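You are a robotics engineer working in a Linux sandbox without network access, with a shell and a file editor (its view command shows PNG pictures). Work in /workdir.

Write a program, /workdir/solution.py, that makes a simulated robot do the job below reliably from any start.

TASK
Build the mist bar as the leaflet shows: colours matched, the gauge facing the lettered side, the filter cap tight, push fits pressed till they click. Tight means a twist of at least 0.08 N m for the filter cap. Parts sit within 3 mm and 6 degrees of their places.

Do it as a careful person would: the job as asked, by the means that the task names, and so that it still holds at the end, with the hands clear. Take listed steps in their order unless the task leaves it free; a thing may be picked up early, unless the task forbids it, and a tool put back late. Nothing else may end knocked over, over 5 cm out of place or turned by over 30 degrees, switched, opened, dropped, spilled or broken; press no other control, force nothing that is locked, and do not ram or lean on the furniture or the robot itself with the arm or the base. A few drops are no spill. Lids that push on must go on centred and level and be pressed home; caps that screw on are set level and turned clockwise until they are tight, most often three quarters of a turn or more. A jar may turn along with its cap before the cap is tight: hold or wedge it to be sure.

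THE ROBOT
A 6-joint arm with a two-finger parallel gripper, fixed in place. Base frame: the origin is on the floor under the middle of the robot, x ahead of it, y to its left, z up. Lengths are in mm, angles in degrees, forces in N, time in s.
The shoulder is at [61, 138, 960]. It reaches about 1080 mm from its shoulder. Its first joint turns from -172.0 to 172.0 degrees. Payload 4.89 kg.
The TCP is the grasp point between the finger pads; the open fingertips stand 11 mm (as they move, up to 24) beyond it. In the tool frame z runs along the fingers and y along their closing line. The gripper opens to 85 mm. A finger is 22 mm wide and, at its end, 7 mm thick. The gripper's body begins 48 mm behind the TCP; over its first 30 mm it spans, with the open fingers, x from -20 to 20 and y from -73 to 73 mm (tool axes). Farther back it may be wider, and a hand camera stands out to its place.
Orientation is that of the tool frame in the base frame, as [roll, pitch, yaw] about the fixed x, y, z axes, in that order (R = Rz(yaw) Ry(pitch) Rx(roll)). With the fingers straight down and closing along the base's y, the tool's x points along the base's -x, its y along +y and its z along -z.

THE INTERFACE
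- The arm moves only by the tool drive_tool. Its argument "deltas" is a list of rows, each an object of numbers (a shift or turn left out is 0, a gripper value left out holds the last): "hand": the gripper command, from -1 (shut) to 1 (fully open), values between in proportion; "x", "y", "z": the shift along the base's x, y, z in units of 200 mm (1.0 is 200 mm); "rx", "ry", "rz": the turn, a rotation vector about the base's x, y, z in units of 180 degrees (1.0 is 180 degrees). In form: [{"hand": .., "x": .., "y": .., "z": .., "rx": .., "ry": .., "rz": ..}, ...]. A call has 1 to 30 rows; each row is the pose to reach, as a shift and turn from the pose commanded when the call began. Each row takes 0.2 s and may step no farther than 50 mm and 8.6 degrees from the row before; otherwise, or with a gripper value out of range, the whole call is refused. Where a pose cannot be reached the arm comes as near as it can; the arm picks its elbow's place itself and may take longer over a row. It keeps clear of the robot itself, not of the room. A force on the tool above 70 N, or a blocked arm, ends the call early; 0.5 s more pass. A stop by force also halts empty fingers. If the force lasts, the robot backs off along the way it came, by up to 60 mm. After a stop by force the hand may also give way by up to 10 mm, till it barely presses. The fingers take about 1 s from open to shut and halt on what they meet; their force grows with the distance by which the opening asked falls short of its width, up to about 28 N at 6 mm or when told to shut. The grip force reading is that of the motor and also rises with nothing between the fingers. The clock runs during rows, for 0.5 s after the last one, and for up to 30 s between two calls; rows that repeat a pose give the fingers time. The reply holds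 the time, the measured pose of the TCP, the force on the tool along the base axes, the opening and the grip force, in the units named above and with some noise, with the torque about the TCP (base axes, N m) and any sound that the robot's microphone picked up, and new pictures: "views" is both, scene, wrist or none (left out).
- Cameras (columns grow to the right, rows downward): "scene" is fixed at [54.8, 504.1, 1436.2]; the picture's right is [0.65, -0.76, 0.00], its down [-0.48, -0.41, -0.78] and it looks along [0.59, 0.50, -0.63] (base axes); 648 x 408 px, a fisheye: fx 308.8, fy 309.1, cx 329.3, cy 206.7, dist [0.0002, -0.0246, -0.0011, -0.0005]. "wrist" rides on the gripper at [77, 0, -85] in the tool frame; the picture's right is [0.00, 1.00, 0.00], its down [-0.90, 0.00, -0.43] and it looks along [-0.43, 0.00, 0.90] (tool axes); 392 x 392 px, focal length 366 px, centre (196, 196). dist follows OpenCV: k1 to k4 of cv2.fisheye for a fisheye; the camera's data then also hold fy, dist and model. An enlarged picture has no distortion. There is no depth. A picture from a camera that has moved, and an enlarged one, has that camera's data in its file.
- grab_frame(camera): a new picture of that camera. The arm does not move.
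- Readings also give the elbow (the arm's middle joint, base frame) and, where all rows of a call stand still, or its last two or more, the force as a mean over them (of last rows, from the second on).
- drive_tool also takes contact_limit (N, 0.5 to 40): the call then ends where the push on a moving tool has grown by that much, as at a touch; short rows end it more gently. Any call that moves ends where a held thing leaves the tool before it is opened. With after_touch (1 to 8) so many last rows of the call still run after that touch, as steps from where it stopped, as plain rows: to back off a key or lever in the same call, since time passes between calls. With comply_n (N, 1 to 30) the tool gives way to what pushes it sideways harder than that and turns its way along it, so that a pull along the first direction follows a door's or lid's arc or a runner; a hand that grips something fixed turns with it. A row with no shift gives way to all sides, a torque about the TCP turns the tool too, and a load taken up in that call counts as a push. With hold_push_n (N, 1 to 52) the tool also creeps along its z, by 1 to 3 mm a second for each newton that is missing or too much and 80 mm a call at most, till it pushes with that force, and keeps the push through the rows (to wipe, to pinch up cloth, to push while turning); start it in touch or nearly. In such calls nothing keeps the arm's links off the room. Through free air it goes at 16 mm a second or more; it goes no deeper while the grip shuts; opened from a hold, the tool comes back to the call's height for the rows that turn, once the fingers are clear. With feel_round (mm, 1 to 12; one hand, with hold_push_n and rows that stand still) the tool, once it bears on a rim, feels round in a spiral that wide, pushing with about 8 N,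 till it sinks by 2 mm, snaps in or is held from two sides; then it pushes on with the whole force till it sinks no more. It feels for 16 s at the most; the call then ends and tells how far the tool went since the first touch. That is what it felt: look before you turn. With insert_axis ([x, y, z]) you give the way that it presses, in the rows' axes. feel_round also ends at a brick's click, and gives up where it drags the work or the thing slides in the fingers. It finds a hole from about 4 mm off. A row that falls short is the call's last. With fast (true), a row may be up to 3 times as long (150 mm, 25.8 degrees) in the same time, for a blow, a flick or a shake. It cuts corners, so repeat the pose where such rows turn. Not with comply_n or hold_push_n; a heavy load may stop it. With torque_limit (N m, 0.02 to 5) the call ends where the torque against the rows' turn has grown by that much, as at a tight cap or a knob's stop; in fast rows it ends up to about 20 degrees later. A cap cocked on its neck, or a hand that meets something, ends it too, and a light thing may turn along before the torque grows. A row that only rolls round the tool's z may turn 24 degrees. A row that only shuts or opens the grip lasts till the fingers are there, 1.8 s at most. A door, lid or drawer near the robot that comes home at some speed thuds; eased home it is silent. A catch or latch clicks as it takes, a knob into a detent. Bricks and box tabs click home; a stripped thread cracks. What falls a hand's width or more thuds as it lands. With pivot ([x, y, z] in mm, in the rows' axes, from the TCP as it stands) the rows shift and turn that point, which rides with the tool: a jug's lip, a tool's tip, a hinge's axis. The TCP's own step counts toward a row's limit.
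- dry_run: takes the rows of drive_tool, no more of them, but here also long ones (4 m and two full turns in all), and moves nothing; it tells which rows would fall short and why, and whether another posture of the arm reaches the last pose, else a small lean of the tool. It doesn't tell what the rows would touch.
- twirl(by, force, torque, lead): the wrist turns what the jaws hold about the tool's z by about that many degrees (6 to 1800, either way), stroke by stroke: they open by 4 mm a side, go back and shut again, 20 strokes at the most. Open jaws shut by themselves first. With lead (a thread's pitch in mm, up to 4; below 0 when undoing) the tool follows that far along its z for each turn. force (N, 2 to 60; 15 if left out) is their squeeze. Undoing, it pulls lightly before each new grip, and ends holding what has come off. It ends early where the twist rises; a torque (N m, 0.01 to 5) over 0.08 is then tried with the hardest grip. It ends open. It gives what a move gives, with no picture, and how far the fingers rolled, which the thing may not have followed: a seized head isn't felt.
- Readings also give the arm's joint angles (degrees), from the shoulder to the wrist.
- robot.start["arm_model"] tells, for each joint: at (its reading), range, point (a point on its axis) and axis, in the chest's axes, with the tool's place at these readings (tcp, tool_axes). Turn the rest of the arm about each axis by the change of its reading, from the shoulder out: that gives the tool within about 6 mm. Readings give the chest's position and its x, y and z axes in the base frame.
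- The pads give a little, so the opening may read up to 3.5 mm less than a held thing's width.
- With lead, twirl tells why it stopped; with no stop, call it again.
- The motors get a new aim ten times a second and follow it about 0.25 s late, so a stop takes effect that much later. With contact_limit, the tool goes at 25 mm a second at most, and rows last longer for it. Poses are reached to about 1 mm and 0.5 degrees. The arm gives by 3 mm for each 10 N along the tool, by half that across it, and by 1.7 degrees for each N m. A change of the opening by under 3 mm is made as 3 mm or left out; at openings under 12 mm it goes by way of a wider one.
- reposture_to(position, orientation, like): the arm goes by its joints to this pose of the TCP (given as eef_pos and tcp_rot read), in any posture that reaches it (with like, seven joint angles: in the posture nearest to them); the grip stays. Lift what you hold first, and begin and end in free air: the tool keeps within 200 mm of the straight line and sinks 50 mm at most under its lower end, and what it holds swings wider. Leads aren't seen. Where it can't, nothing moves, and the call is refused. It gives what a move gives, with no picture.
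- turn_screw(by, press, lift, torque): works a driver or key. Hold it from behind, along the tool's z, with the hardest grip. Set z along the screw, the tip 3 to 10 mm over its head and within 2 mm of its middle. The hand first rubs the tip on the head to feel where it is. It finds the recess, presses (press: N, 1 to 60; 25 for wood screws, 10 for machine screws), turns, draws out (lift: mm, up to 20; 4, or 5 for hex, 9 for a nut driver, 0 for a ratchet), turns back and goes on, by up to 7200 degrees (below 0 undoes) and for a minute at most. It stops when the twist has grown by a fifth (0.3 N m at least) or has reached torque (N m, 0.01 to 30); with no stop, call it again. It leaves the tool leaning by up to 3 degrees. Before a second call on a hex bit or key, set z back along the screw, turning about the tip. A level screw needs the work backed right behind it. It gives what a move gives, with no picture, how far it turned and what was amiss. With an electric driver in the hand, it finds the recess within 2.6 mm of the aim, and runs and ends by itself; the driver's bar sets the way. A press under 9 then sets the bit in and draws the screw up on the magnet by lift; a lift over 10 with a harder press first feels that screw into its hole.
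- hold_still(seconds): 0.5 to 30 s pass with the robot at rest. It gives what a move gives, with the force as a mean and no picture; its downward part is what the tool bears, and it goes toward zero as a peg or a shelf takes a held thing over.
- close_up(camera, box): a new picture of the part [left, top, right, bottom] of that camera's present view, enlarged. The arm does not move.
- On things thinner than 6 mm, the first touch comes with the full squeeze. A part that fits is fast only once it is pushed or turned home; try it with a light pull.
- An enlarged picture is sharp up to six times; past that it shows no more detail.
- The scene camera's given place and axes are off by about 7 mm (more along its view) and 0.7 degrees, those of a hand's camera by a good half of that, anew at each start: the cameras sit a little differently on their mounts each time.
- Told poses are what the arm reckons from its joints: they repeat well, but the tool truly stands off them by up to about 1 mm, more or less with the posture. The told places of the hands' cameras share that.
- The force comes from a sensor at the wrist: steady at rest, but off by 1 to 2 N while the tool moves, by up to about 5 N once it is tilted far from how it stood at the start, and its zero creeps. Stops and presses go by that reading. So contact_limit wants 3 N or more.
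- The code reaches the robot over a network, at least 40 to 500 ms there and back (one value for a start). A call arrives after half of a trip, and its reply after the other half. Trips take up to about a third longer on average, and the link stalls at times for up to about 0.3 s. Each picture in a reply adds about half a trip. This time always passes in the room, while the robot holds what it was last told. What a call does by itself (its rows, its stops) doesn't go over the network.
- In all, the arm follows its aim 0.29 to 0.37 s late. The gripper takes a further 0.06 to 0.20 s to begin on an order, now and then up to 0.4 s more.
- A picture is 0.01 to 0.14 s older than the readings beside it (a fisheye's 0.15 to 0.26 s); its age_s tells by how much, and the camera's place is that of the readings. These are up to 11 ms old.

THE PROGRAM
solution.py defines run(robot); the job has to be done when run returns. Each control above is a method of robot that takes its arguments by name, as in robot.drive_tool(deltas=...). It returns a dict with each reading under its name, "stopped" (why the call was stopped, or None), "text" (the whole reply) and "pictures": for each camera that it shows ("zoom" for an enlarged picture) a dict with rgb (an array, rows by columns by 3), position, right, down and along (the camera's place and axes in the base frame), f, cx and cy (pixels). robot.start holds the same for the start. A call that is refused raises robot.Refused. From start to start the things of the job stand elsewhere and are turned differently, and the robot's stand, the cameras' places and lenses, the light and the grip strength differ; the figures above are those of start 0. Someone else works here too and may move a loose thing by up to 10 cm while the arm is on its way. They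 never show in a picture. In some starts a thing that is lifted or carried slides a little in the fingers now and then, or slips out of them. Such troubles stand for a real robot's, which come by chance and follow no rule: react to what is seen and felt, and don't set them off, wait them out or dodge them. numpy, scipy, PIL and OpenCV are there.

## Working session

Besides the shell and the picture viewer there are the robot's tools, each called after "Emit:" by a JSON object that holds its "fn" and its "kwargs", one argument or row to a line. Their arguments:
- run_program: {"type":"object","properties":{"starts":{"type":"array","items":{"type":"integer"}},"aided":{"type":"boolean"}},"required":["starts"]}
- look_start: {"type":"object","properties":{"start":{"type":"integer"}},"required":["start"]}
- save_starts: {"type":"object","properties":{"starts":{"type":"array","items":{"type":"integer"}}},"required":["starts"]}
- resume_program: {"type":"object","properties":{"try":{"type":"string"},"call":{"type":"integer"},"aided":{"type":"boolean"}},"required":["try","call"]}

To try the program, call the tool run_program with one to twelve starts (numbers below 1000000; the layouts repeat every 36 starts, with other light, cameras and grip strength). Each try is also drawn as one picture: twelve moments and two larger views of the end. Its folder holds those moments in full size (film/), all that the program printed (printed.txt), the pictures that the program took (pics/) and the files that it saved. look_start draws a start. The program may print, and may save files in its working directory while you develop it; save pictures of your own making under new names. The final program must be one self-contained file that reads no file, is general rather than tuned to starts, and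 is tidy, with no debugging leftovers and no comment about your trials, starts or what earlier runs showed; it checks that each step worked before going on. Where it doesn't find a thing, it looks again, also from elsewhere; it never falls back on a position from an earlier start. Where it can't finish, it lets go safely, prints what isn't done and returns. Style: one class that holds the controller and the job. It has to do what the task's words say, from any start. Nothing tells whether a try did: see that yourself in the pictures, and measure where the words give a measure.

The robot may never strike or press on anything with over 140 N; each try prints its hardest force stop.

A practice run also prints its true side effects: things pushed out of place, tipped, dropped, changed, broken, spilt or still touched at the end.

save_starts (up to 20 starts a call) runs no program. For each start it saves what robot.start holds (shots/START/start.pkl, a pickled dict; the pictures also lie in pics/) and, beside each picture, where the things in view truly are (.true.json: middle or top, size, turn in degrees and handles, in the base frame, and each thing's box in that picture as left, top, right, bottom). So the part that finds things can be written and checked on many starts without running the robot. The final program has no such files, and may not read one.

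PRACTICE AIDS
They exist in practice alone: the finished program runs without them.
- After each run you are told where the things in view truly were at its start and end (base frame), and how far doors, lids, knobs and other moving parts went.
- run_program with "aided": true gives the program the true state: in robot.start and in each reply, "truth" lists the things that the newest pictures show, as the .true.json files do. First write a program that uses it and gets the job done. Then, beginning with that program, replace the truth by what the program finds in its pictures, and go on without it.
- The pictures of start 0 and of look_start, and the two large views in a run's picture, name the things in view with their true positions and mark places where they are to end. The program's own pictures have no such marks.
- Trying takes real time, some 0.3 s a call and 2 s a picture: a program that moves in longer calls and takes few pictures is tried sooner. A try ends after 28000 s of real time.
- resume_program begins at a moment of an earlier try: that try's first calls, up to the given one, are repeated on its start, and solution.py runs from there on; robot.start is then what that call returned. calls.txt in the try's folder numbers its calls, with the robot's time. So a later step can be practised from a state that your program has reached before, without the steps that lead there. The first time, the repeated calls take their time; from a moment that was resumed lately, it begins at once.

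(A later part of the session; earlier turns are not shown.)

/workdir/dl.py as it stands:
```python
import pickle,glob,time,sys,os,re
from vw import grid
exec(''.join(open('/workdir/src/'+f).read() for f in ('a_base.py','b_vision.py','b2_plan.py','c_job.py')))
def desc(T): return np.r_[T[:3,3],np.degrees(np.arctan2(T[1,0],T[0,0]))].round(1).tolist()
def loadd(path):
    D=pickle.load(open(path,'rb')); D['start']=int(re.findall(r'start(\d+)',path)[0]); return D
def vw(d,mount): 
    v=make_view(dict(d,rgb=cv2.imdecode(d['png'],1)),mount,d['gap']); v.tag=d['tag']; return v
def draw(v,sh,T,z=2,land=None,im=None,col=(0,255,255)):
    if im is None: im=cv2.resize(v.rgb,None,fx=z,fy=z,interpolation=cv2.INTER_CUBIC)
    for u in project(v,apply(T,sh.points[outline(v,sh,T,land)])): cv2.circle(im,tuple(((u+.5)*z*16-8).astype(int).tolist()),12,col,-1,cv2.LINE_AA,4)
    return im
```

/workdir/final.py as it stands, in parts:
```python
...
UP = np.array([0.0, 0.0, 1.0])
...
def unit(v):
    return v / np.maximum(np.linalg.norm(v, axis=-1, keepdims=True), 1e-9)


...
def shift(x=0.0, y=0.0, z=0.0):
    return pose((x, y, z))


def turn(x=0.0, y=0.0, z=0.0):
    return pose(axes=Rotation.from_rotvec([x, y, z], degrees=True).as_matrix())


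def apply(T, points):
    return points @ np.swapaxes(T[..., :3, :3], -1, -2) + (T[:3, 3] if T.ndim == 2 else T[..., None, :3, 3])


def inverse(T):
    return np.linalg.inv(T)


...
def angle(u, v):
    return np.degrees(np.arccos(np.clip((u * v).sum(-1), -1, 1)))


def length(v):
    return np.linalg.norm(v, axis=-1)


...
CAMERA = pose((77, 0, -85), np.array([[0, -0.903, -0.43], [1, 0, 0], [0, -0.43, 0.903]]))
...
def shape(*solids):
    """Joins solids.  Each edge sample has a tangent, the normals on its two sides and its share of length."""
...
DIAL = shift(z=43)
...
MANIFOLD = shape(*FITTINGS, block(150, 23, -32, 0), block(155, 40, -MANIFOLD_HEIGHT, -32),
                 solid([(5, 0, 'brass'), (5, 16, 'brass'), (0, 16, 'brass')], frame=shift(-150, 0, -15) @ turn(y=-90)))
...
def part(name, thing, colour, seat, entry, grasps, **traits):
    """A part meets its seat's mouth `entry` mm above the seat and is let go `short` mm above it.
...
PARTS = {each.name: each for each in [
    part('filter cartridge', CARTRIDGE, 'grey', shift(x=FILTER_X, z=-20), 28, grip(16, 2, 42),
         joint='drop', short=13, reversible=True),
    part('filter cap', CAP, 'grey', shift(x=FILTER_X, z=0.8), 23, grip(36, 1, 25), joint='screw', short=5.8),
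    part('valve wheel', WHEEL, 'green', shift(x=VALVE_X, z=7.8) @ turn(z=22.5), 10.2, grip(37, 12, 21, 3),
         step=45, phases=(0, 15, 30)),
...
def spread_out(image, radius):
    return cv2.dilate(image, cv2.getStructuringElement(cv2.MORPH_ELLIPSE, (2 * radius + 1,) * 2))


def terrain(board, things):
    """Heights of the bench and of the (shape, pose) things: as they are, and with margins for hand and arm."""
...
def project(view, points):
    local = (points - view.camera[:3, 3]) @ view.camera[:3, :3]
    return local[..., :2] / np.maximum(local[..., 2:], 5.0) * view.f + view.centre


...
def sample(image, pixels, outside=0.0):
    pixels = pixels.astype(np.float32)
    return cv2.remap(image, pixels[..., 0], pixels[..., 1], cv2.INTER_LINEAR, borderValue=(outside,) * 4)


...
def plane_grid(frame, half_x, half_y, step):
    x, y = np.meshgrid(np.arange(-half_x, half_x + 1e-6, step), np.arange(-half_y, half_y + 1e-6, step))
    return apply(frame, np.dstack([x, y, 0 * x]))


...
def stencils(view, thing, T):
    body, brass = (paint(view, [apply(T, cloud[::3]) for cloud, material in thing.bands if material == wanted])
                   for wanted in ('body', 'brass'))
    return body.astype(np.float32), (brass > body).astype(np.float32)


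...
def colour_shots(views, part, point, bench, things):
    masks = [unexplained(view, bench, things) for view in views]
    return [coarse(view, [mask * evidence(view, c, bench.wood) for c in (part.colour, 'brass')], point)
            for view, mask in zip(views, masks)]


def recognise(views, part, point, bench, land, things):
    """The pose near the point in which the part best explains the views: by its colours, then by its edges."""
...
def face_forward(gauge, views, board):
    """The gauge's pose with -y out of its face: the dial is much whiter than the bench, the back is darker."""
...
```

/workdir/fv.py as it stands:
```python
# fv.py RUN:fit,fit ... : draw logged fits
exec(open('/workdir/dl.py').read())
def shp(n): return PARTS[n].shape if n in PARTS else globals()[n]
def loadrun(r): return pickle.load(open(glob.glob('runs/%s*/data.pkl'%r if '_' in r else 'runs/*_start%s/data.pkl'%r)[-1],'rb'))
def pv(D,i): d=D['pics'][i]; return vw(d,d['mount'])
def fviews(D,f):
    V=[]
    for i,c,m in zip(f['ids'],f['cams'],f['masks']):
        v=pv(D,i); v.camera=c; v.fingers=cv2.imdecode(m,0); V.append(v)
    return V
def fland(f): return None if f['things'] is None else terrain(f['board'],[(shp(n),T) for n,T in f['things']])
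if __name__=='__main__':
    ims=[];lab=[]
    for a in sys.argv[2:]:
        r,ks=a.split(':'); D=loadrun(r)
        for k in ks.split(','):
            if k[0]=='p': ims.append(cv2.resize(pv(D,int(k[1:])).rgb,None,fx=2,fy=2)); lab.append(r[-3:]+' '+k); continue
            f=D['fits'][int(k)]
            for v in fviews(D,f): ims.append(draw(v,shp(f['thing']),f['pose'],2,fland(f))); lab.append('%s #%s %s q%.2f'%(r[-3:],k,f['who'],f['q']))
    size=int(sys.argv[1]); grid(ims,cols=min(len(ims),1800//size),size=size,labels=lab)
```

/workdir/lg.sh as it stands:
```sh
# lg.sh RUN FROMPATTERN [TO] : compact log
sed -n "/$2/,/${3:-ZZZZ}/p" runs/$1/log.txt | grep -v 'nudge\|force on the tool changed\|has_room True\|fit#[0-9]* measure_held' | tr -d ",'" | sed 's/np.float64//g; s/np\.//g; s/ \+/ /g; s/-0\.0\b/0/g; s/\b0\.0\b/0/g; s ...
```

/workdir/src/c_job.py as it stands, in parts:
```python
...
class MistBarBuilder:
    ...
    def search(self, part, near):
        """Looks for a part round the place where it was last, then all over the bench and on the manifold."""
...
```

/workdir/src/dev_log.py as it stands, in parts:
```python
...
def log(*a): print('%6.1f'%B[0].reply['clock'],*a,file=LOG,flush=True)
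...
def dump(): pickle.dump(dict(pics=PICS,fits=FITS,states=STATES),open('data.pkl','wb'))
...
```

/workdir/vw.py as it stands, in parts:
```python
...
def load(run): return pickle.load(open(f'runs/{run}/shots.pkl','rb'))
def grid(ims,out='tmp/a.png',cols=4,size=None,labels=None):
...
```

```bash
cd /workdir && python fv.py 450 019_start229:p26,p27,4,5,73,74 019_start228:66,67; grep -h 'call.*elbow' runs/019*/log.txt | sed 's/.*joints allow[^|]*|//' | cut -c1-200 | head -40
```

```text
the tool went since the first touch: [-0.6, -0.7, -0.8]|chest position: [0.1, 0.2, 959.9]|chest axes: [[1.0, 0.0, 0.0], [0.0, 1.0, 0.0], [0.0, 0.0, 1.0]]|stopped in row 2: it sank and bears again, or 
the tool went since the first touch: [-1.5, -0.9, -1.9]|chest position: [0.1, 0.1, 959.9]|chest axes: [[1.0, 0.0, 0.0], [0.0, 1.0, 0.0001], [0.0, -0.0001, 1.0]]|stopped in row 2: it sank and bears aga
the tool went since the first touch: [1.9, 2.0, -12.5]|chest position: [0.1, -0.0, 960.0]|chest axes: [[1.0, 0.0, 0.0], [0.0, 1.0, 0.0], [0.0, 0.0, 1.0]]|stopped in row 2: it sank and bears again, or 
the tool went since the first touch: [0.4, -1.1, -2.4]|chest position: [0.1, -0.1, 960.0]|chest axes: [[1.0, -0.0001, 0.0], [0.0001, 1.0, 0.0001], [0.0, -0.0001, 1.0]]|stopped in row 2: it sank and be
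the tool went since the first touch: [-2.8, 3.7, -6.8]|chest position: [0.1, -0.0, 960.0]|chest axes: [[1.0, 0.0, 0.0], [0.0, 1.0, 0.0], [0.0, 0.0, 1.0]]|stopped in row 2: it sank and bears again, or 
the tool went since the first touch: [-0.4, -1.8, -1.9]|chest position: [-0.1, 0.0, 960.0]|chest axes: [[1.0, -0.0001, 0.0], [0.0001, 1.0, 0.0], [0.0, 0.0, 1.0]]|stopped in row 2: it sank and bears ag
the tool went since the first touch: [-1.0, -0.6, -2.7]|chest position: [-0.2, -0.1, 960.0]|chest axes: [[1.0, 0.0, 0.0001], [0.0, 1.0, 0.0001], [-0.0001, -0.0001, 1.0]] F [0.5, -2.5, 5.8] gap 40.1
the tool went since the first touch: [0.8, 2.1, -5.2]|chest position: [-0.1, -0.1, 960.1]|chest axes: [[1.0, 0.0, 0.0], [0.0, 1.0, 0.0], [0.0, 0.0, 1.0]]|stopped in row 2: it sank and bears again, or 
the tool went since the first touch: [0.9, 1.6, -1.2]|chest position: [0.0, -0.1, 960.1]|chest axes: [[1.0, 0.0, 0.0], [0.0, 1.0, 0.0], [0.0, 0.0, 1.0]]|stopped in row 2: it sank and bears again, or i
the tool went since the first touch: [-0.4, -1.0, -1.6]|chest position: [-0.1, -0.1, 960.1]|chest axes: [[1.0, -0.0001, 0.0], [0.0001, 1.0, 0.0], [0.0, 0.0, 1.0]]|stopped in row 2: it sank and bears a
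the tool went since the first touch: [-0.4, -1.0, -13.0]|chest position: [-0.1, -0.1, 960.1]|chest axes: [[1.0, 0.0, 0.0], [0.0, 1.0, 0.0], [0.0, 0.0, 1.0]]|heard: snap|stopped in row 2: it sank and b
the tool went since the first touch: [-0.3, -1.4, -0.7]|chest position: [0.0, 0.1, 960.0]|chest axes: [[1.0, -0.0001, 0.0], [0.0001, 1.0, 0.0], [0.0, 0.0, 1.0]]|stopped in row 2: it sank and bears aga
the tool went since the first touch: [2.2, 2.2, -4.7]|chest position: [0.0, 0.1, 960.0]|chest axes: [[1.0, 0.0001, 0.0], [-0.0001, 1.0, 0.0], [0.0, 0.0, 1.0]]|stopped in row 2: it sank and bears again
the tool went since the first touch: [2.1, 2.5, -5.3]|chest position: [0.1, -0.2, 960.1]|chest axes: [[1.0, 0.0001, 0.0], [-0.0001, 1.0, 0.0], [0.0, 0.0, 1.0]]|stopped in row 2: it sank and bears agai
the tool went since the first touch: [-0.6, -1.3, -0.7]|chest position: [-0.0, -0.2, 960.1]|chest axes: [[1.0, 0.0, 0.0001], [0.0, 1.0, 0.0], [-0.0001, 0.0, 1.0]]|stopped in row 2: it sank and bears a
the tool went since the first touch: [-0.6, -1.5, -1.8]|chest position: [-0.1, -0.1, 960.2]|chest axes: [[1.0, 0.0, 0.0], [0.0, 1.0, 0.0001], [0.0, -0.0001, 1.0]]|stopped in row 2: it sank and bears a
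the tool went since the first touch: [-0.2, -0.1, -0.8]|chest position: [-0.1, 0.0, 960.2]|chest axes: [[1.0, 0.0, 0.0], [0.0, 1.0, 0.0], [0.0, 0.0, 1.0]]|stopped in row 2: it sank and bears again, or
the tool went since the first touch: [0.6, 0.6, -1.3]|chest position: [-0.1, 0.0, 960.2]|chest axes: [[1.0, 0.0, 0.0], [0.0, 1.0, 0.0], [0.0, 0.0, 1.0]]|stopped in row 2: it sank and bears again, or i
the tool went since the first touch: [2.5, 2.7, -5.9]|chest position: [-0.0, 0.1, 960.0]|chest axes: [[1.0, 0.0001, 0.0001], [-0.0001, 1.0, 0.0], [-0.0001, 0.0, 1.0]]|stopped in row 2: it sank and bea
the tool went since the first touch: [-0.7, 0.4, -1.9]|chest position: [0.1, 0.1, 960.0]|chest axes: [[1.0, 0.0, 0.0], [0.0, 1.0, 0.0], [0.0, 0.0, 1.0]]|stopped in row 2: it sank and bears again, or i
the tool went since the first touch: [0.3, 0.0, -2.2]|chest position: [-0.0, 0.1, 960.0]|chest axes: [[1.0, 0.0001, 0.0], [-0.0001, 1.0, 0.0], [0.0, 0.0, 1.0]]|stopped in row 2: it sank and bears agai
the tool went since the first touch: [0.9, 1.0, -1.3]|chest position: [-0.0, 0.1, 960.0]|chest axes: [[1.0, 0.0, 0.0], [0.0, 1.0, 0.0], [0.0, 0.0, 1.0]]|stopped in row 2: it sank and bears again, or i
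the tool went since the first touch: [-0.2, -0.7, -1.6]|chest position: [-0.0, 0.1, 960.0]|chest axes: [[1.0, 0.0, 0.0], [0.0, 1.0, 0.0], [0.0, 0.0, 1.0]]|stopped in row 2: it sank and bears again, or
the tool went since the first touch: [0.1, 1.0, -1.2]|chest position: [-0.1, -0.0, 960.1]|chest axes: [[1.0, 0.0001, 0.0], [-0.0001, 1.0, 0.0], [0.0, 0.0, 1.0]]|stopped in row 2: it sank and bears aga
```

View /workdir/tmp/a.png

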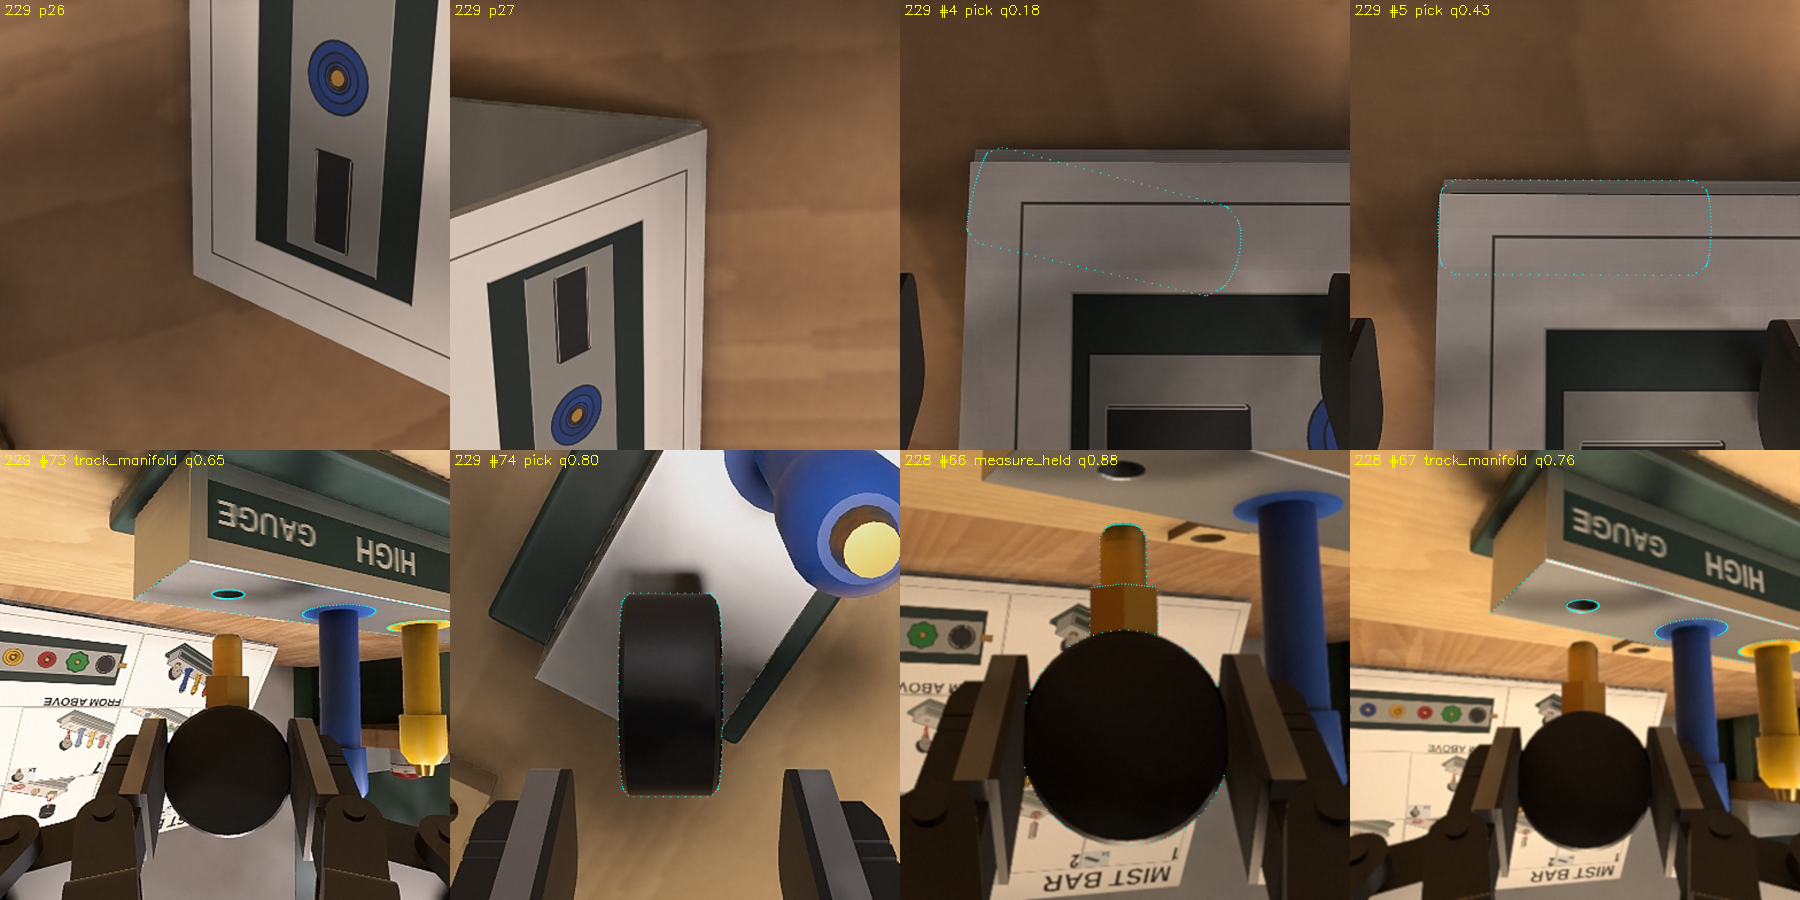

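```bash
cd /workdir && python - <<'E' | cut -c1-260
import json,glob,numpy as np
for n in range(36):
    T={}
    for f in glob.glob(f'shots/{n}/pics/*.true.json'):
        for t in json.load(open(f))['things']: T[t['name']]=t
    if 'mist bar leaflet' in T: print(n,T['mist bar leaflet'], 'mist bar board' in T)
E
cat t6.py | cut -c1-220; python - <<'E'
import glob,re,collections,numpy as np
Q=collections.defaultdict(list)
for d in sorted(glob.glob('/workdir/runs/01[459]*/log.txt')):
    G=collections.defaultdict(list)
    for l in open(d):
        if 'get_bearings (' in l: break
        m=re.search(r'rec (.*) q([\d.]+) c(\S+) m(\S+) .* pics (.*)',l)
        if m: G[m[5]].append((int(m[4]),m[1],float(m[2]),float(m[3])))
    for g in G.values():
        m,n,q,c=max(g)
        if q>0.3: Q[n.split()[-1]].append(q)
for k,v in Q.items(): print(k,sorted(v)[:14],np.median(v))
E
```

```text
exec(open('/workdir/t4.py').read().split("if __name__")[0])
from multiprocessing import Pool
cv2.setNumThreads(1)
BY={p.name:p for p in PARTS.values()}
def one(path):
    D=loadd(path); V,bench=setup(D); things=[(MANIFOLD,D['manifold'])]; land=terrain(D['board'],things)
    B=find_blobs(V,bench,things,['grey','green','red','yellow','blue'])
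    groups={}
    for d in D['shots']:
        if isinstance(d['tag'],tuple) and d['tag'][1]['name'] in NAMES: groups.setdefault(str(d['tag'][1]),[]).append(d)
    out=[];ims=[];res=[]
    for g in groups.values():
        t=g[0]['tag'][1]; P=np.array(t['centre']); views=[vw(d,D['mount']) for d in g]
        near=[b for b in B if length((b.point-P)[:2])<15]
        if t['name'] in('riser pipe','mist nozzle'): near=[b for b in near if b.colour in RINGS]
        if not near: out.append('%s NO BLOB'%t['name']); continue
        b=near[0]; t0=time.time()
        R=sorted([(recognise(views,p,b.point,bench,land,things),p) for p in PARTS.values() if p.colour==b.colour],key=lambda r:-r[0].merit)
        f,p=R[0]; c=apply(f.pose,p.shape.centre); tilt=angle(f.pose[:3,2],UP)
        tilt=min(tilt,180-tilt) if p.reversible else tilt; bad=p.name not in NAMES[t['name']] or length(c-P)>2.6 or abs(tilt-t['tilt'])>5 or f.quality<.55 or f.cover<.3
        out.append('%s %-16s err %s tilt %3d/%3d q%.2f cov%.2f m%d | %s %.1fs'%('!!' if bad else '  ',p.name,(c-P).round(1),tilt,t['tilt'],f.quality,f.cover,f.merit,' '.join('%s q%.2f c%.2f m%d'%(q.name[-6:],r.quality,r.
        res.append((p.name,f.pose,t))
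        if bad: ims+=[draw(v,p.shape,f.pose,1,land) for v in views]
    return D['start'],out,ims,res
if __name__=='__main__':
    paths=sorted(glob.glob('runs/01[23]_*/data.pkl')); paths=paths[:int(sys.argv[1])]
    ims=[];RES={}
    for st,out,im,res in Pool(2).imap(one,paths):
        print(st); print('\n'.join(o for o in out if len(sys.argv)>2 or not o.startswith('  '))); ims+=im; RES[st]=res
    pickle.dump(RES,open('tmp/res.pkl','wb'))
    if ims: grid(ims[:24],cols=6,size=300)
cap [0.58, 0.66, 0.66, 0.67, 0.67, 0.69, 0.69, 0.71, 0.71, 0.72, 0.72, 0.73, 0.73, 0.74] 0.73
gauge [0.38, 0.59, 0.62, 0.64, 0.66, 0.66, 0.66, 0.75, 0.76, 0.78, 0.79, 0.8, 0.8, 0.82] 0.8
wheel [0.7, 0.73, 0.74, 0.83, 0.85, 0.85, 0.85, 0.86, 0.86, 0.86, 0.87, 0.87, 0.87, 0.87] 0.87
nozzle [0.67, 0.71, 0.76, 0.76, 0.76, 0.77, 0.77, 0.77, 0.78, 0.78, 0.78, 0.79, 0.79, 0.79] 0.84
riser [0.65, 0.67, 0.71, 0.72, 0.74, 0.74, 0.77, 0.77, 0.78, 0.79, 0.79, 0.81, 0.81, 0.81] 0.86
cartridge [0.37, 0.37, 0.56, 0.66, 0.71, 0.72, 0.73, 0.74, 0.75, 0.75, 0.76, 0.76, 0.77, 0.78] 0.77
```

```bash
cd /workdir && cat > t15.py <<'E'
from fv import *
from multiprocessing import Pool
cv2.setNumThreads(1)
def halo(found,shots):
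    a=b=c=0
    for small,images in shots:
        m=sum(stencils(small,found.part.shape,found.pose)).astype(np.uint8)
        ring=spread_out(m,7)-spread_out(m,2)
        a+=(images[0]*ring).sum(); b+=ring.sum(); c+=(np.maximum(images[0],0)*ring).sum()
    return a/b,c/b
def one(d):
    try: D=pickle.load(open(d+'/data.pkl','rb'))
    except Exception: return []
    if not D['states']: return []
    S=D['states'][min(D['states'])]
    if S['bench'] is None: return []
    G={}; out=[]
    for l in open(d+'/log.txt'):
        if 'get_bearings (' in l and d[-3:]!='229': break
        if 'add filter cartridge' in l: break
        m=re.search(r'rec (.*) q([\d.]+) c(\S+) m(\S+) (\[.*?\]) .* pics (.*)',l)
        if m: G.setdefault(m[6],[]).append((int(m[4]),m[1],float(m[2]),eval(m[5])))
    things=[(MANIFOLD,S['manifold'])]; land=terrain(S['board'],things)
    for pics,g in G.items():
        m,n,q,c=max(g)
        if q<0.3: continue
        V=[pv(D,i) for i in eval(pics)]; p=PARTS[n]; P=np.array(c)
        f=recognise(V,p,P,S['bench'],land,things); h=halo(f,colour_shots(V,p,P,S['bench'],things))
        out.append((d[-3:],n,round(f.quality,2),round(float(f.cover),2),round(float(h[0]),2),round(float(h[1]),2),pics))
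    return out
if __name__=='__main__':
    R=sum(Pool(2).map(one,sorted(glob.glob('runs/01[459]_*'))),[])
    pickle.dump(R,open('tmp/halo.pkl','wb'))
    for r in sorted(R,key=lambda r:-r[5])[:32]: print(*r)
    print(len(R))
E
OMP_NUM_THREADS=1 OPENBLAS_NUM_THREADS=1 timeout 570 python t15.py | cut -c1-120; python - <<'E' | cut -c1-250
import pickle,glob,numpy as np
for p in sorted(glob.glob('/workdir/runs/01[23]_*/data.pkl')):
    D=pickle.load(open(p,'rb'))
    L=[t for s in D['shots'] for t in s.get('truth') or [] if 'leaflet' in t['name']]
    if L:
        B=D['board']; c=np.linalg.inv(B)@np.r_[L[0]['centre'],1]; print(p[-17:-9],c[:3].round(),L[0]['size'],round(L[0]['yaw']-np.degrees(np.arctan2(B[1,0],B[0,0]))))
E
```

```text
229 filter cartridge 0.37 0.96 -0.04 0.39 [42, 43]
229 filter cartridge 0.55 0.97 -0.14 0.36 [52, 53]
229 filter cartridge 0.43 0.96 -0.08 0.34 [26, 27]
229 filter cartridge 0.4 0.78 -0.32 0.12 [70, 71]
229 filter cartridge 0.47 0.95 -0.4 0.1 [56, 57]
225 filter cartridge 0.37 0.97 -0.37 0.09 [30, 31]
190 blue riser 0.86 0.3 -0.83 0.08 [38, 39]
186 blue riser 0.87 0.23 -0.87 0.06 [38, 39]
202 filter cartridge 0.37 0.98 -0.43 0.06 [28, 29]
181 yellow riser 0.87 0.88 -0.88 0.03 [36, 37]
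182 yellow nozzle 0.87 0.95 -0.94 0.03 [28, 29]
182 yellow riser 0.72 0.83 -0.9 0.03 [36, 37]
190 blue nozzle 0.86 0.81 -0.94 0.03 [28, 29]
225 yellow riser 0.81 0.9 -0.9 0.03 [40, 41]
232 yellow riser 0.88 0.86 -0.91 0.03 [36, 37]
202 filter cap 0.66 0.8 -0.92 0.02 [22, 23]
184 yellow riser 0.87 0.87 -0.93 0.01 [38, 39]
186 blue nozzle 0.84 0.75 -0.97 0.01 [28, 29]
228 yellow riser 0.85 0.86 -0.95 0.01 [36, 37]
149 filter cap 0.73 0.53 -1.0 0.0 [20, 21]
149 gauge 0.8 0.7 -1.0 0.0 [22, 23]
149 valve wheel 0.87 0.78 -1.0 0.0 [24, 25]
149 yellow nozzle 0.86 0.96 -1.0 0.0 [26, 27]
149 blue nozzle 0.84 0.75 -0.82 0.0 [28, 29]
149 red nozzle 0.91 0.85 -1.0 0.0 [30, 31]
149 red riser 0.89 0.81 -1.0 0.0 [32, 33]
149 filter cartridge 0.82 0.71 -1.0 0.0 [34, 35]
149 yellow riser 0.9 0.84 -0.98 0.0 [36, 37]
149 blue riser 0.9 0.31 -1.0 0.0 [38, 39]
152 gauge 0.84 0.68 -0.98 0.0 [20, 21]
152 filter cap 0.76 0.45 -0.98 0.0 [22, 23]
152 red nozzle 0.76 0.77 -1.0 0.0 [24, 25]
236
```

```bash
cd /workdir && python - <<'E' | cut -c1-150
import pickle,numpy as np
R=pickle.load(open('tmp/halo.pkl','rb'))
b=lambda r:r[2]-0.25*np.clip(1+r[4],0,1)
for r in sorted(R,key=b)[:20]: print(round(b(r),2),*r)
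print()
for r in sorted(R,key=lambda r:-r[4])[7:16]: print(round(b(r),2),*r)
E
grep -ho 'mist bar leaflet[^;]*' runs/*/printed.txt | head; python - <<'E' | cut -c1-250
import pickle,glob,numpy as np,collections
N=collections.Counter()
for p in sorted(glob.glob('/workdir/runs/013_*/data.pkl'))[:3]:
    D=pickle.load(open(p,'rb')); print(D['shots'][0].keys())
E
```

```text
0.13 229 filter cartridge 0.37 0.96 -0.04 0.39 [42, 43]
0.2 229 filter cartridge 0.43 0.96 -0.08 0.34 [26, 27]
0.21 225 filter cartridge 0.37 0.97 -0.37 0.09 [30, 31]
0.23 202 filter cartridge 0.37 0.98 -0.43 0.06 [28, 29]
0.23 229 filter cartridge 0.4 0.78 -0.32 0.12 [70, 71]
0.26 231 gauge 0.37 0.79 -0.56 0.0 [32, 33]
0.32 229 filter cartridge 0.47 0.95 -0.4 0.1 [56, 57]
0.34 229 filter cartridge 0.55 0.97 -0.14 0.36 [52, 53]
0.55 181 filter cap 0.61 0.71 -0.75 0.0 [22, 23]
0.62 227 gauge 0.64 0.64 -0.92 0.0 [20, 21]
0.64 202 filter cap 0.66 0.8 -0.92 0.02 [22, 23]
0.65 229 yellow riser 0.66 0.85 -0.97 0.0 [36, 37]
0.66 228 gauge 0.66 0.71 -0.98 0.0 [22, 23]
0.66 229 gauge 0.66 0.72 -1.0 0.0 [20, 21]
0.66 234 filter cap 0.66 0.58 -1.0 0.0 [22, 23]
0.66 235 filter cartridge 0.66 0.78 -1.0 0.0 [34, 35]
0.67 234 blue nozzle 0.67 0.79 -1.0 0.0 [28, 29]
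0.68 235 filter cap 0.74 0.74 -0.75 0.0 [22, 23]
0.68 180 filter cap 0.68 0.76 -1.0 0.0 [22, 23]
0.68 229 filter cap 0.68 0.59 -1.0 0.0 [22, 23]

0.26 231 gauge 0.37 0.79 -0.56 0.0 [32, 33]
0.81 180 filter cartridge 0.88 0.97 -0.72 0.0 [36, 37]
0.55 181 filter cap 0.61 0.71 -0.75 0.0 [22, 23]
0.78 185 blue nozzle 0.84 0.69 -0.75 0.0 [28, 29]
0.68 235 filter cap 0.74 0.74 -0.75 0.0 [22, 23]
0.77 210 blue nozzle 0.82 0.84 -0.81 0.0 [34, 35]
0.8 149 blue nozzle 0.84 0.75 -0.82 0.0 [28, 29]
0.82 190 blue riser 0.86 0.3 -0.83 0.08 [38, 39]
0.72 234 yellow nozzle 0.76 0.94 -0.84 0.0 [26, 27]
dict_keys(['position', 'right', 'down', 'along', 'f', 'cx', 'cy', 'age_s', 'png', 'gap', 'tag'])
dict_keys(['position', 'right', 'down', 'along', 'f', 'cx', 'cy', 'age_s', 'png', 'gap', 'tag'])
dict_keys(['position', 'right', 'down', 'along', 'f', 'cx', 'cy', 'age_s', 'png', 'gap', 'tag'])
```

```bash
cd /workdir && cat > t16.py <<'E'
# top-down mosaic of the sweep views in the board frame, with the keep-out line
from fv import *
ims=[];lab=[]
for d in sorted(glob.glob('runs/019_*'))+sorted(glob.glob('runs/015_start1[89][02]')):
    D=pickle.load(open(d+'/data.pkl','rb')); S=D['states'][min(D['states'])]
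    f=next(f for f in D['fits'] if f['who']=='get_bearings'); V=fviews(D,f)+[pv(D,i) for i in range(3)]
    g=plane_grid(S['board']@shift(0,100,-12),640,360,2)
    A=np.array([sample(np.where(v.fingers[...,None]>0,np.nan,v.rgb).astype(np.float32),project(v,g),np.nan) for v in V])
    im=np.nan_to_num(np.nanmedian(A,0))[::-1].astype(np.uint8).copy()
    P=lambda x,y:(int((x+640)/2),int((460-y)/2))
    cv2.rectangle(im,P(-260,290),P(260,460),(255,0,255),1); cv2.line(im,P(445,-260),P(445,460),(255,0,255),1); cv2.line(im,P(-520,-90),P(-520,460),(255,0,255),1)
    cv2.putText(im,d[-3:],(5,20),0,0.6,(255,255,0),2); ims.append(im)
ims=ims[:12]
cv2.imwrite('tmp/a.png',np.vstack([np.hstack(ims[k:k+3]) for k in range(0,12,3)])[...,::-1])
E
python t16.py 2>&1 | grep -v Warn | tail -3
```

```text
  im=np.nan_to_num(np.nanmedian(A,0))[::-1].astype(np.uint8).copy()
```

View /workdir/tmp/a.png

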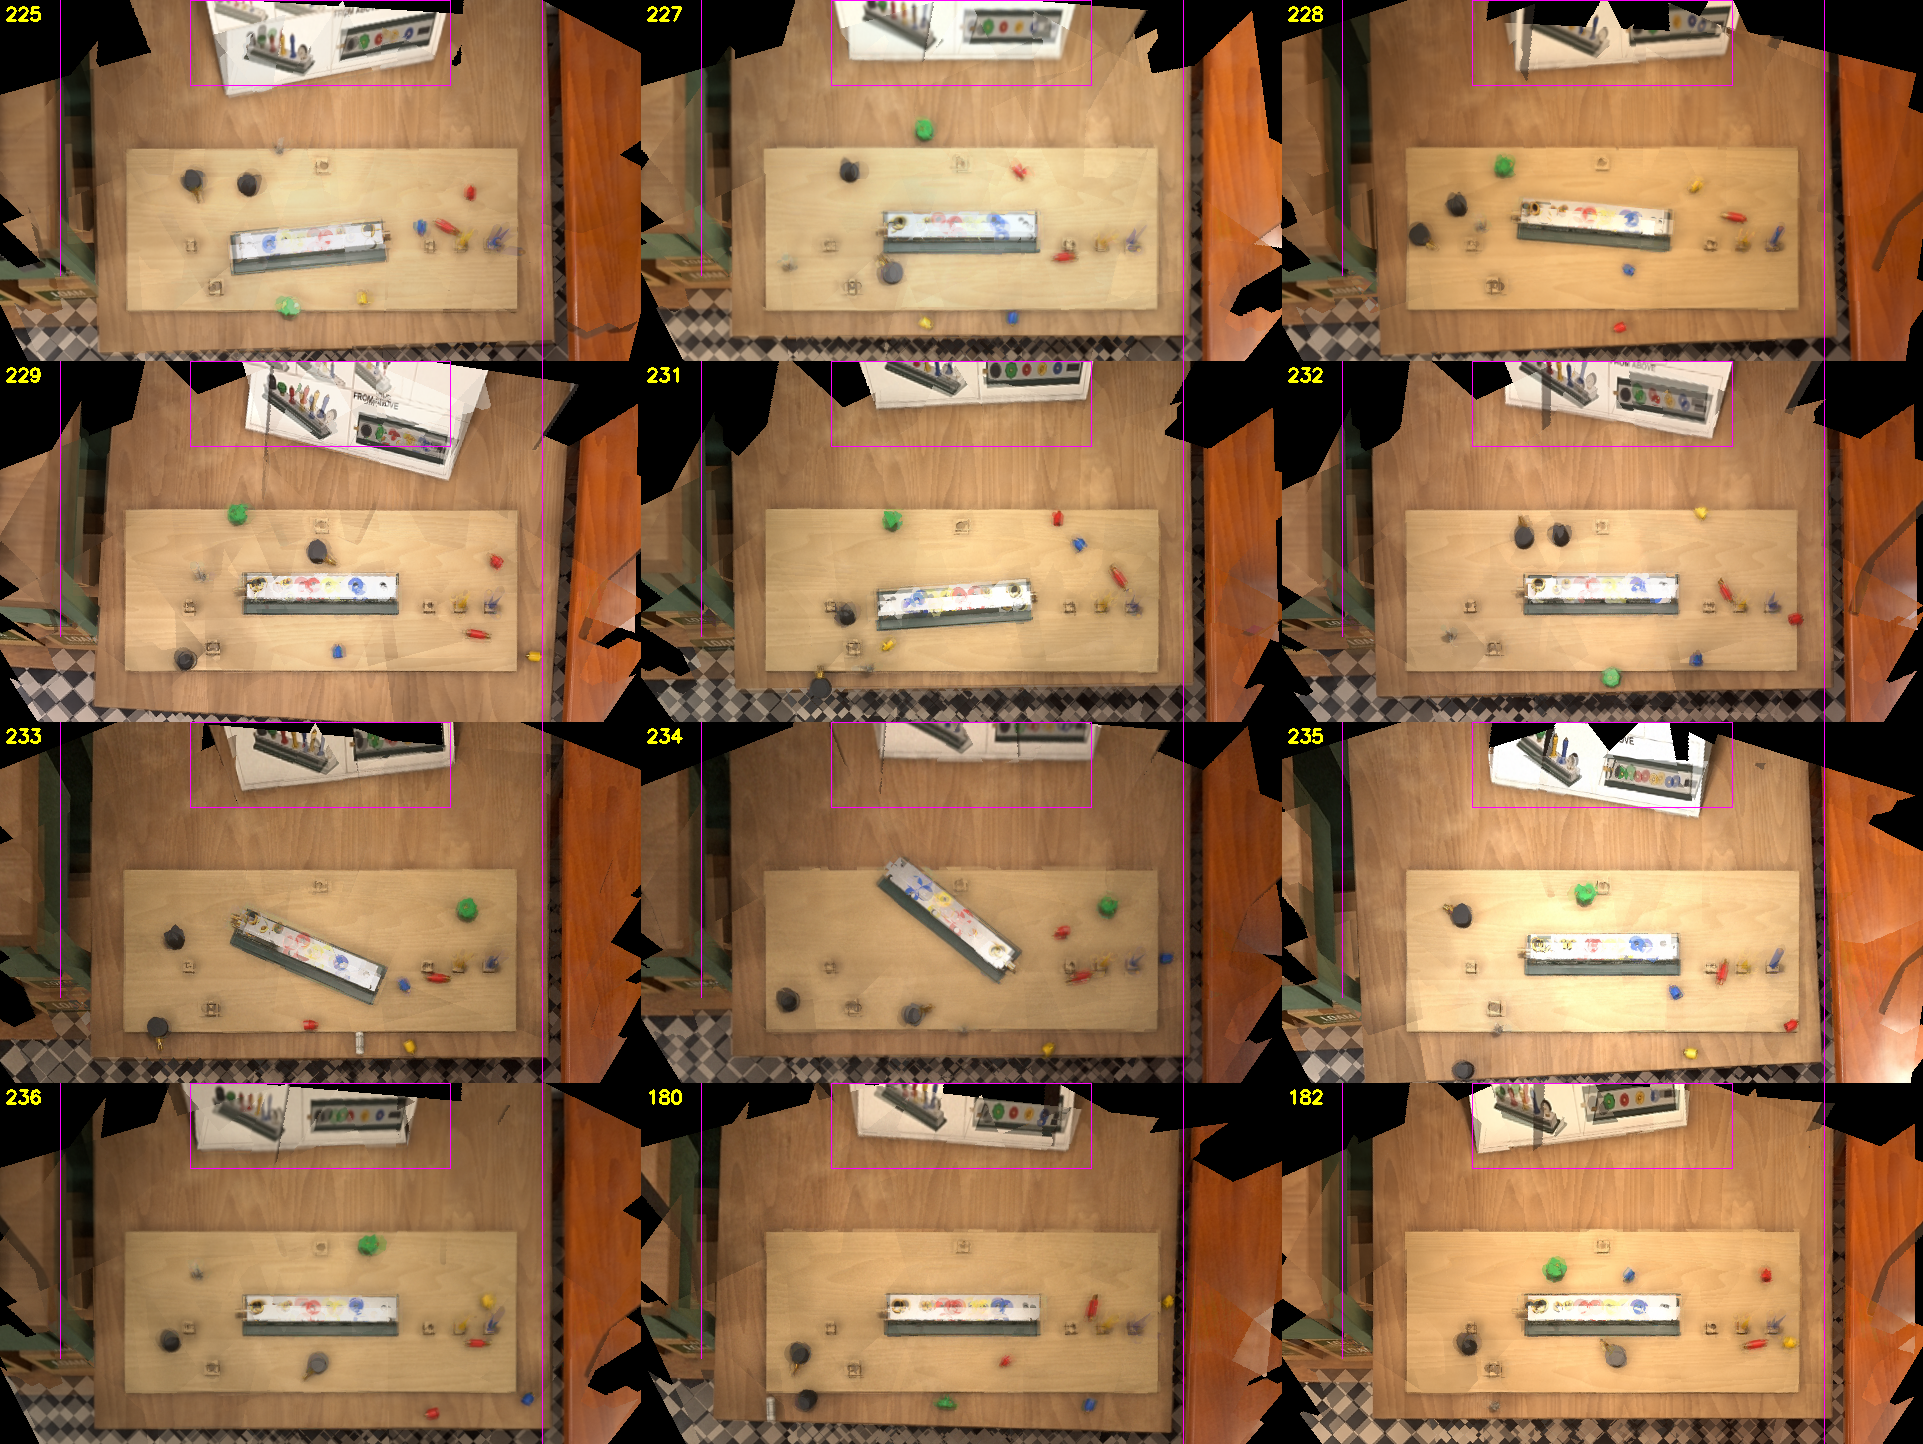

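```bash
cd /workdir && sed -n '/^1409.2/,/^1442.1/p' runs/019_start229/log.txt | grep -v 'fit#' | sed 's/.*the tool went/FEEL/; s/chest[^h]*heard/heard/' | cut -c1-260; echo; sed -n '/^1044.1/,/^1071.5 *call/p' runs/019_start228/log.txt | cut -c1-130; grep -h -B1 'insert filter' runs/01[59]*/log.txt | grep ease_in | awk '{printf "%s ",$NF}'; echo; grep -n '' runs/019_start229/calls.txt | sed -n '497,503p' | cut -c1-250
```

```text
1409.2 [487] lower (10.8, 'F', [0.2, -0.5, -0.5], 'gap', 39.9)
1410.7 [488] nudge ('z', [638.7, 434.2, 816.1], 'F', [0.4, 0.2, 4.2])
1412.2 [489] nudge ('z', [638.7, 434.0, 816.0], 'F', [-0.6, -0.2, 8.5])
1412.2 [489] ease_in 10.7
FEEL since the first touch: [-0.4, -1.0, -13.0]|chest position: [-0.1, -0.1, 960.1]|heard: snap|stopped in row 2: it sank and bears again, or is held from two sides; the commanded pose is now the measured one F [-3.1, -1.6, -0.8] gap 39.9
1416.1 [490] ease_in -2.5
1416.1 [490] insert gauge True
1416.1 [490] fit_in gauge True
1420.4 [492] carry gauge (True, 'left at', [125.8, -1.2, 18.1])
1420.4 [492] carry gauge (True, array([643.02678232, 451.97630479, 788.18695031]))
1420.4 [492] plan gauge tilt 0>0 w18 cost1.4/5.8 open 34,34 final
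1432.7 [496] lower (-0.0, 'F', [2.3, 0.9, 2.2], 'gap', 34.3)
1434.6     call 498 drive_tool stopped in row 2: the force on the tool changed by as much as was asked; the commanded pose now lies on the row's line, as far along as the tool got F [-2.7, -1.0, 0.8] gap 17.8
1435.9     call 499 drive_tool stopped in row 2: the force on the tool changed by as much as was asked; the commanded pose now lies on the row's line, as far along as the tool got F [-2.8, -1.1, 0.7] gap 17.8
1438.4 [500] lower (-0.9, 'F', [-0.7, -1.1, 1.9], 'gap', 17.8)
1442.1 [502] pick gauge False

1044.1 [406] lower (9.8, 'F', [0.1, -0.3, 0.1], 'gap', 40.1)
1045.4 [407] nudge ('z', [747.8, 409.9, 817.0], 'F', [0.3, 0.2, 3.9])
1046.7 [408] nudge ('z', [747.8, 409.8, 816.9], 'F', [-0.4, 0.4, 7.8])
1048.0 [409] nudge ('z', [747.8, 409.7, 816.8], 'F', [-1.0, 1.0, 11.7])
1048.0 [409] ease_in 9.5
1048.0     call 410 drive_tool  [-1.39, -0.75, 6.36]|moment: [0.23, -0.38, -0.09]|finger_gap: 40.1|grasp_force: 37.4|joint angles:
1066.3 [411] nudge ('z', [746.6, 409.3, 814.0], 'F', [1.6, 0.0, 9.8])
1067.6 [412] nudge ('z', [746.6, 409.6, 813.7], 'F', [2.1, 1.5, 13.4])
1068.9 [413] nudge ('z', [747.4, 410.9, 812.9], 'F', [1.9, 4.2, 16.9])
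1068.9 [413] ease_in 5.6
1070.2 [414] nudge ('z', [747.0, 410.7, 813.0], 'F', [1.5, 2.5, 7.0])
1071.5 [415] nudge ('z', [746.7, 410.0, 813.0], 'F', [0.9, 1.3, 2.6])
1071.5 [415] insert gauge True
1071.5 [415] fit_in gauge True
1071.5     call 416 drive_tool heard: thud F [-1.8, -1.3, -0.9] gap 56.4
-0.5 -0.6 -0.8 -0.5 -0.3 -0.3 -0.1 -0.6 -0.6 -0.3 0.2 -0.6 -0.6 -0.3 -0.3 -0.3 -0.2 -1.0 -0.7 -0.6 -0.4 -0.7 0.2 0.0 -0.2 0.1 0.1 0.0 -0.2 -0.9 -0.3 -0.2 -1.1 -0.0 -0.8 0.2 -0.6 0.1 -0.3 -0.2 -0.7 
497:497 1434.6 s drive_tool
498:498 1435.9 s drive_tool
499:499 1437.1 s drive_tool
500:500 1438.4 s drive_tool
501:501 1440.1 s drive_tool
502:502 1442.1 s drive_tool
503:503 1446.1 s drive_tool
```

```bash
cd /workdir && cat > t17.py <<'E'
from fv import *
rows=[]
for d in sorted(glob.glob('runs/%s_*'%sys.argv[1])):
    try: D=pickle.load(open(d+'/data.pkl','rb'))
    except Exception: continue
    tm=None
    for l in open(d+'/log.txt'):
        m=re.search(r'fit#(\d+) track_manifold .* d (\[.*?\])',l)
        if m: tm=D['fits'][int(m[1])]; td=np.array(eval(m[2])); low=None; feel=0; ins=None
        m=re.search(r'\] lower \((\S+),',l)
        if m: low=float(m[1])
        if 'first touch' in l or 'elbow' in l or 'joint angles' in l: feel=1
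        m=re.search(r'\] insert (.*) (True|False)',l)
        if m: ins=m[2]
        m=re.search(r"carry (.*) \((?:np\.)?True_?, 'left at', (\[.*?\])",l)
        if m and tm and ins=='True':
            p=PARTS[m[1]]; e=tm['pose'][:3,:3]@(np.array(eval(m[2]))-apply(p.seat,p.shape.centre)); ins=None
            tool=tm['cams'][0]@inverse(CAMERA); tilt=angle(tool[:3,2],-UP); y=tool[:3,1]; h=np.cross(y,UP); h=unit(h)*(1 if tilt<8 or h@tool[:3,2]>0 else -1)
            cam=angle(tm['cams'][0][:3,2],-UP)
            if length(e[:2])<8: rows.append((m[1].split()[-1],tilt,cam,low,feel,e@h,e@np.cross(UP,h),td@h,d[-3:]))
for kind in ('wheel','riser','nozzle','gauge'):
    for lo,hi in ((0,8),(8,34),(34,48),(48,75)):
      for side in (0,1):
        R=[r for r in rows if r[0]==kind and lo<=r[1]<hi and (r[2]>r[1])==side]
        if R:
            A=np.array([r[1:8] for r in R],float); print(kind,(lo,hi),'cam %d'%A[:,1].mean(),'n',len(R),'feel',int(A[:,3].sum()),'touch',np.median(A[:,2]),'ahead %.1f+-%.1f side %.1f+-%.1f track %.1f+-%.1f'%(A[:,4].mean(),A[:,4].std(),A[:,5].mean(),A[:,5].std(),A[:,6].mean(),A[:,6].std()))
E
python t17.py '01[59]' | cut -c1-150
```

```text
wheel (0, 8) cam 25 n 12 feel 0 touch 1.75 ahead -0.1+-0.3 side 0.1+-0.2 track 0.2+-0.2
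wheel (8, 34) cam 4 n 1 feel 0 touch 1.7 ahead -0.5+-0.0 side 0.2+-0.0 track -0.2+-0.0
wheel (8, 34) cam 40 n 6 feel 0 touch 1.7 ahead -0.2+-0.2 side -0.1+-0.1 track 0.5+-0.4
wheel (48, 75) cam 25 n 1 feel 0 touch 1.7 ahead -0.2+-0.0 side 0.1+-0.0 track 0.2+-0.0
riser (0, 8) cam 25 n 25 feel 0 touch 1.3 ahead -0.3+-0.6 side -0.0+-0.2 track -0.0+-0.3
riser (8, 34) cam 10 n 12 feel 2 touch 1.7 ahead 0.2+-0.9 side 0.1+-0.2 track 0.0+-0.3
riser (8, 34) cam 44 n 12 feel 0 touch 0.95 ahead 0.4+-0.4 side 0.0+-0.2 track 0.0+-0.3
riser (34, 48) cam 15 n 2 feel 0 touch 7.25 ahead -0.2+-0.2 side -0.0+-0.0 track 0.2+-0.1
riser (34, 48) cam 66 n 3 feel 0 touch 1.4 ahead 0.8+-0.6 side -0.1+-0.1 track -0.4+-0.3
riser (48, 75) cam 29 n 5 feel 0 touch 2.0 ahead 0.8+-1.7 side -0.1+-0.4 track 0.0+-0.3
riser (48, 75) cam 78 n 10 feel 2 touch 6.65 ahead 0.9+-0.8 side -0.2+-0.3 track -0.5+-0.6
nozzle (8, 34) cam 55 n 1 feel 1 touch 8.3 ahead -0.7+-0.0 side -0.5+-0.0 track -0.1+-0.0
nozzle (34, 48) cam 18 n 9 feel 2 touch 7.2 ahead -0.2+-0.5 side -0.5+-0.8 track -0.1+-0.4
nozzle (34, 48) cam 64 n 20 feel 11 touch 6.8 ahead 0.2+-0.7 side -0.2+-0.7 track -0.1+-0.6
nozzle (48, 75) cam 28 n 4 feel 0 touch 6.1 ahead 0.0+-0.1 side 0.1+-0.1 track -0.1+-0.2
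nozzle (48, 75) cam 82 n 18 feel 11 touch 8.350000000000001 ahead 1.1+-1.3 side 0.0+-0.5 track -0.1+-0.5
gauge (0, 8) cam 25 n 15 feel 3 touch 1.0 ahead 0.9+-1.4 side -0.1+-0.3 track -0.3+-0.2
gauge (8, 34) cam 10 n 3 feel 0 touch 0.2 ahead 0.3+-0.3 side -0.1+-0.1 track 0.2+-0.2
gauge (8, 34) cam 29 n 2 feel 1 touch 12.5 ahead -1.4+-0.9 side 0.6+-0.2 track -0.3+-0.1
gauge (34, 48) cam 19 n 3 feel 0 touch 1.1 ahead 0.0+-0.0 side 0.0+-0.0 track -0.1+-0.3
gauge (34, 48) cam 69 n 8 feel 1 touch 3.45 ahead 0.9+-0.6 side -0.3+-0.4 track -0.0+-0.4
gauge (48, 75) cam 81 n 6 feel 2 touch 9.05 ahead 0.0+-0.8 side -0.0+-0.3 track 0.6+-0.2
```

```bash
cd /workdir && cat > t18.py <<'E'
from fv import *
ims=[];lab=[]
for d in sorted(glob.glob('runs/01[459]_*')):
    try: D=pickle.load(open(d+'/data.pkl','rb'))
    except Exception: continue
    if 'built' not in open(d+'/printed.txt').read(): continue
    f=[f for f in D['fits'] if f['who']=='seen_at_seat' and f['thing']=='gauge'][-2]; V=fviews(D,f); G=f['pose']; out=[]
    for view,side in product(V,(1,-1)):
        face=G@DIAL@turn(x=90*side)@shift(z=9); facing=unit(view.camera[:3,3]-face[:3,3])@face[:3,2]
        dial,around=(np.nanmedian(sample(view.smooth[...,2],project(view,g),np.nan)) for g in (plane_grid(face,11,11,1),plane_grid(shift(*face[:2,3],f['board'][2,3]),45,45,3)))
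        rim=np.median(sample(view.smooth[...,2],project(view,plane_grid(G@DIAL@shift(z=19.5),5,5,1))))
        if facing>0: out.append((side,round(facing,2),int(dial),int(around),int(rim)))
    print(d[-3:],np.allclose(face_forward(G,V,f['board']),G),out)
    ims+=[v.rgb for v in V]; lab+=[d[-3:]]*2
grid(ims[:24],cols=8,size=220,labels=lab)
E
python t18.py | sed 's/np.float64//g' | cut -c1-150
```

```text
149 True [(1, (0.36), 129, 81, 70), (-1, (0.12), 39, 73, 22)]
182 True [(1, (0.38), 108, 60, 47), (-1, (0.13), 30, 52, 25)]
184 True [(1, (0.42), 72, 49, 46), (-1, (0.21), 21, 33, 7)]
185 True [(1, (0.41), 130, 73, 69), (-1, (0.21), 26, 58, 19)]
190 True [(1, (0.4), 122, 52, 42), (-1, (0.16), 23, 33, 13)]
202 True [(1, (0.4), 115, 56, 32), (-1, (0.18), 37, 62, 68)]
210 True [(-1, (0.28), 27, 55, 40), (1, (0.47), 83, 53, 57)]
225 True [(-1, (0.39), 23, 53, 56), (1, (0.19), 86, 86, 66)]
227 True [(1, (0.43), 103, 66, 57), (-1, (0.28), 20, 56, 27)]
228 True [(1, (0.38), 122, 52, 38), (-1, (0.11), 29, 34, 14)]
229 True [(1, (0.41), 125, 57, 45), (-1, (0.25), 29, 60, 36)]
231 True [(-1, (0.37), 21, 51, 51), (1, (0.12), 97, 91, 71)]
232 True [(1, (0.39), 104, 63, 51), (-1, (0.13), 37, 45, 14)]
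233 True [(1, (0.36), 117, 63, 45), (-1, (0.07), 35, 55, 18)]
234 True [(-1, (0.18), 24, 40, 12), (-1, (0.06), 44, 52, 57)]
235 True [(1, (0.43), 128, 71, 69), (-1, (0.27), 25, 58, 23)]
236 True [(1, (0.43), 90, 44, 39), (-1, (0.29), 14, 36, 14)]
```

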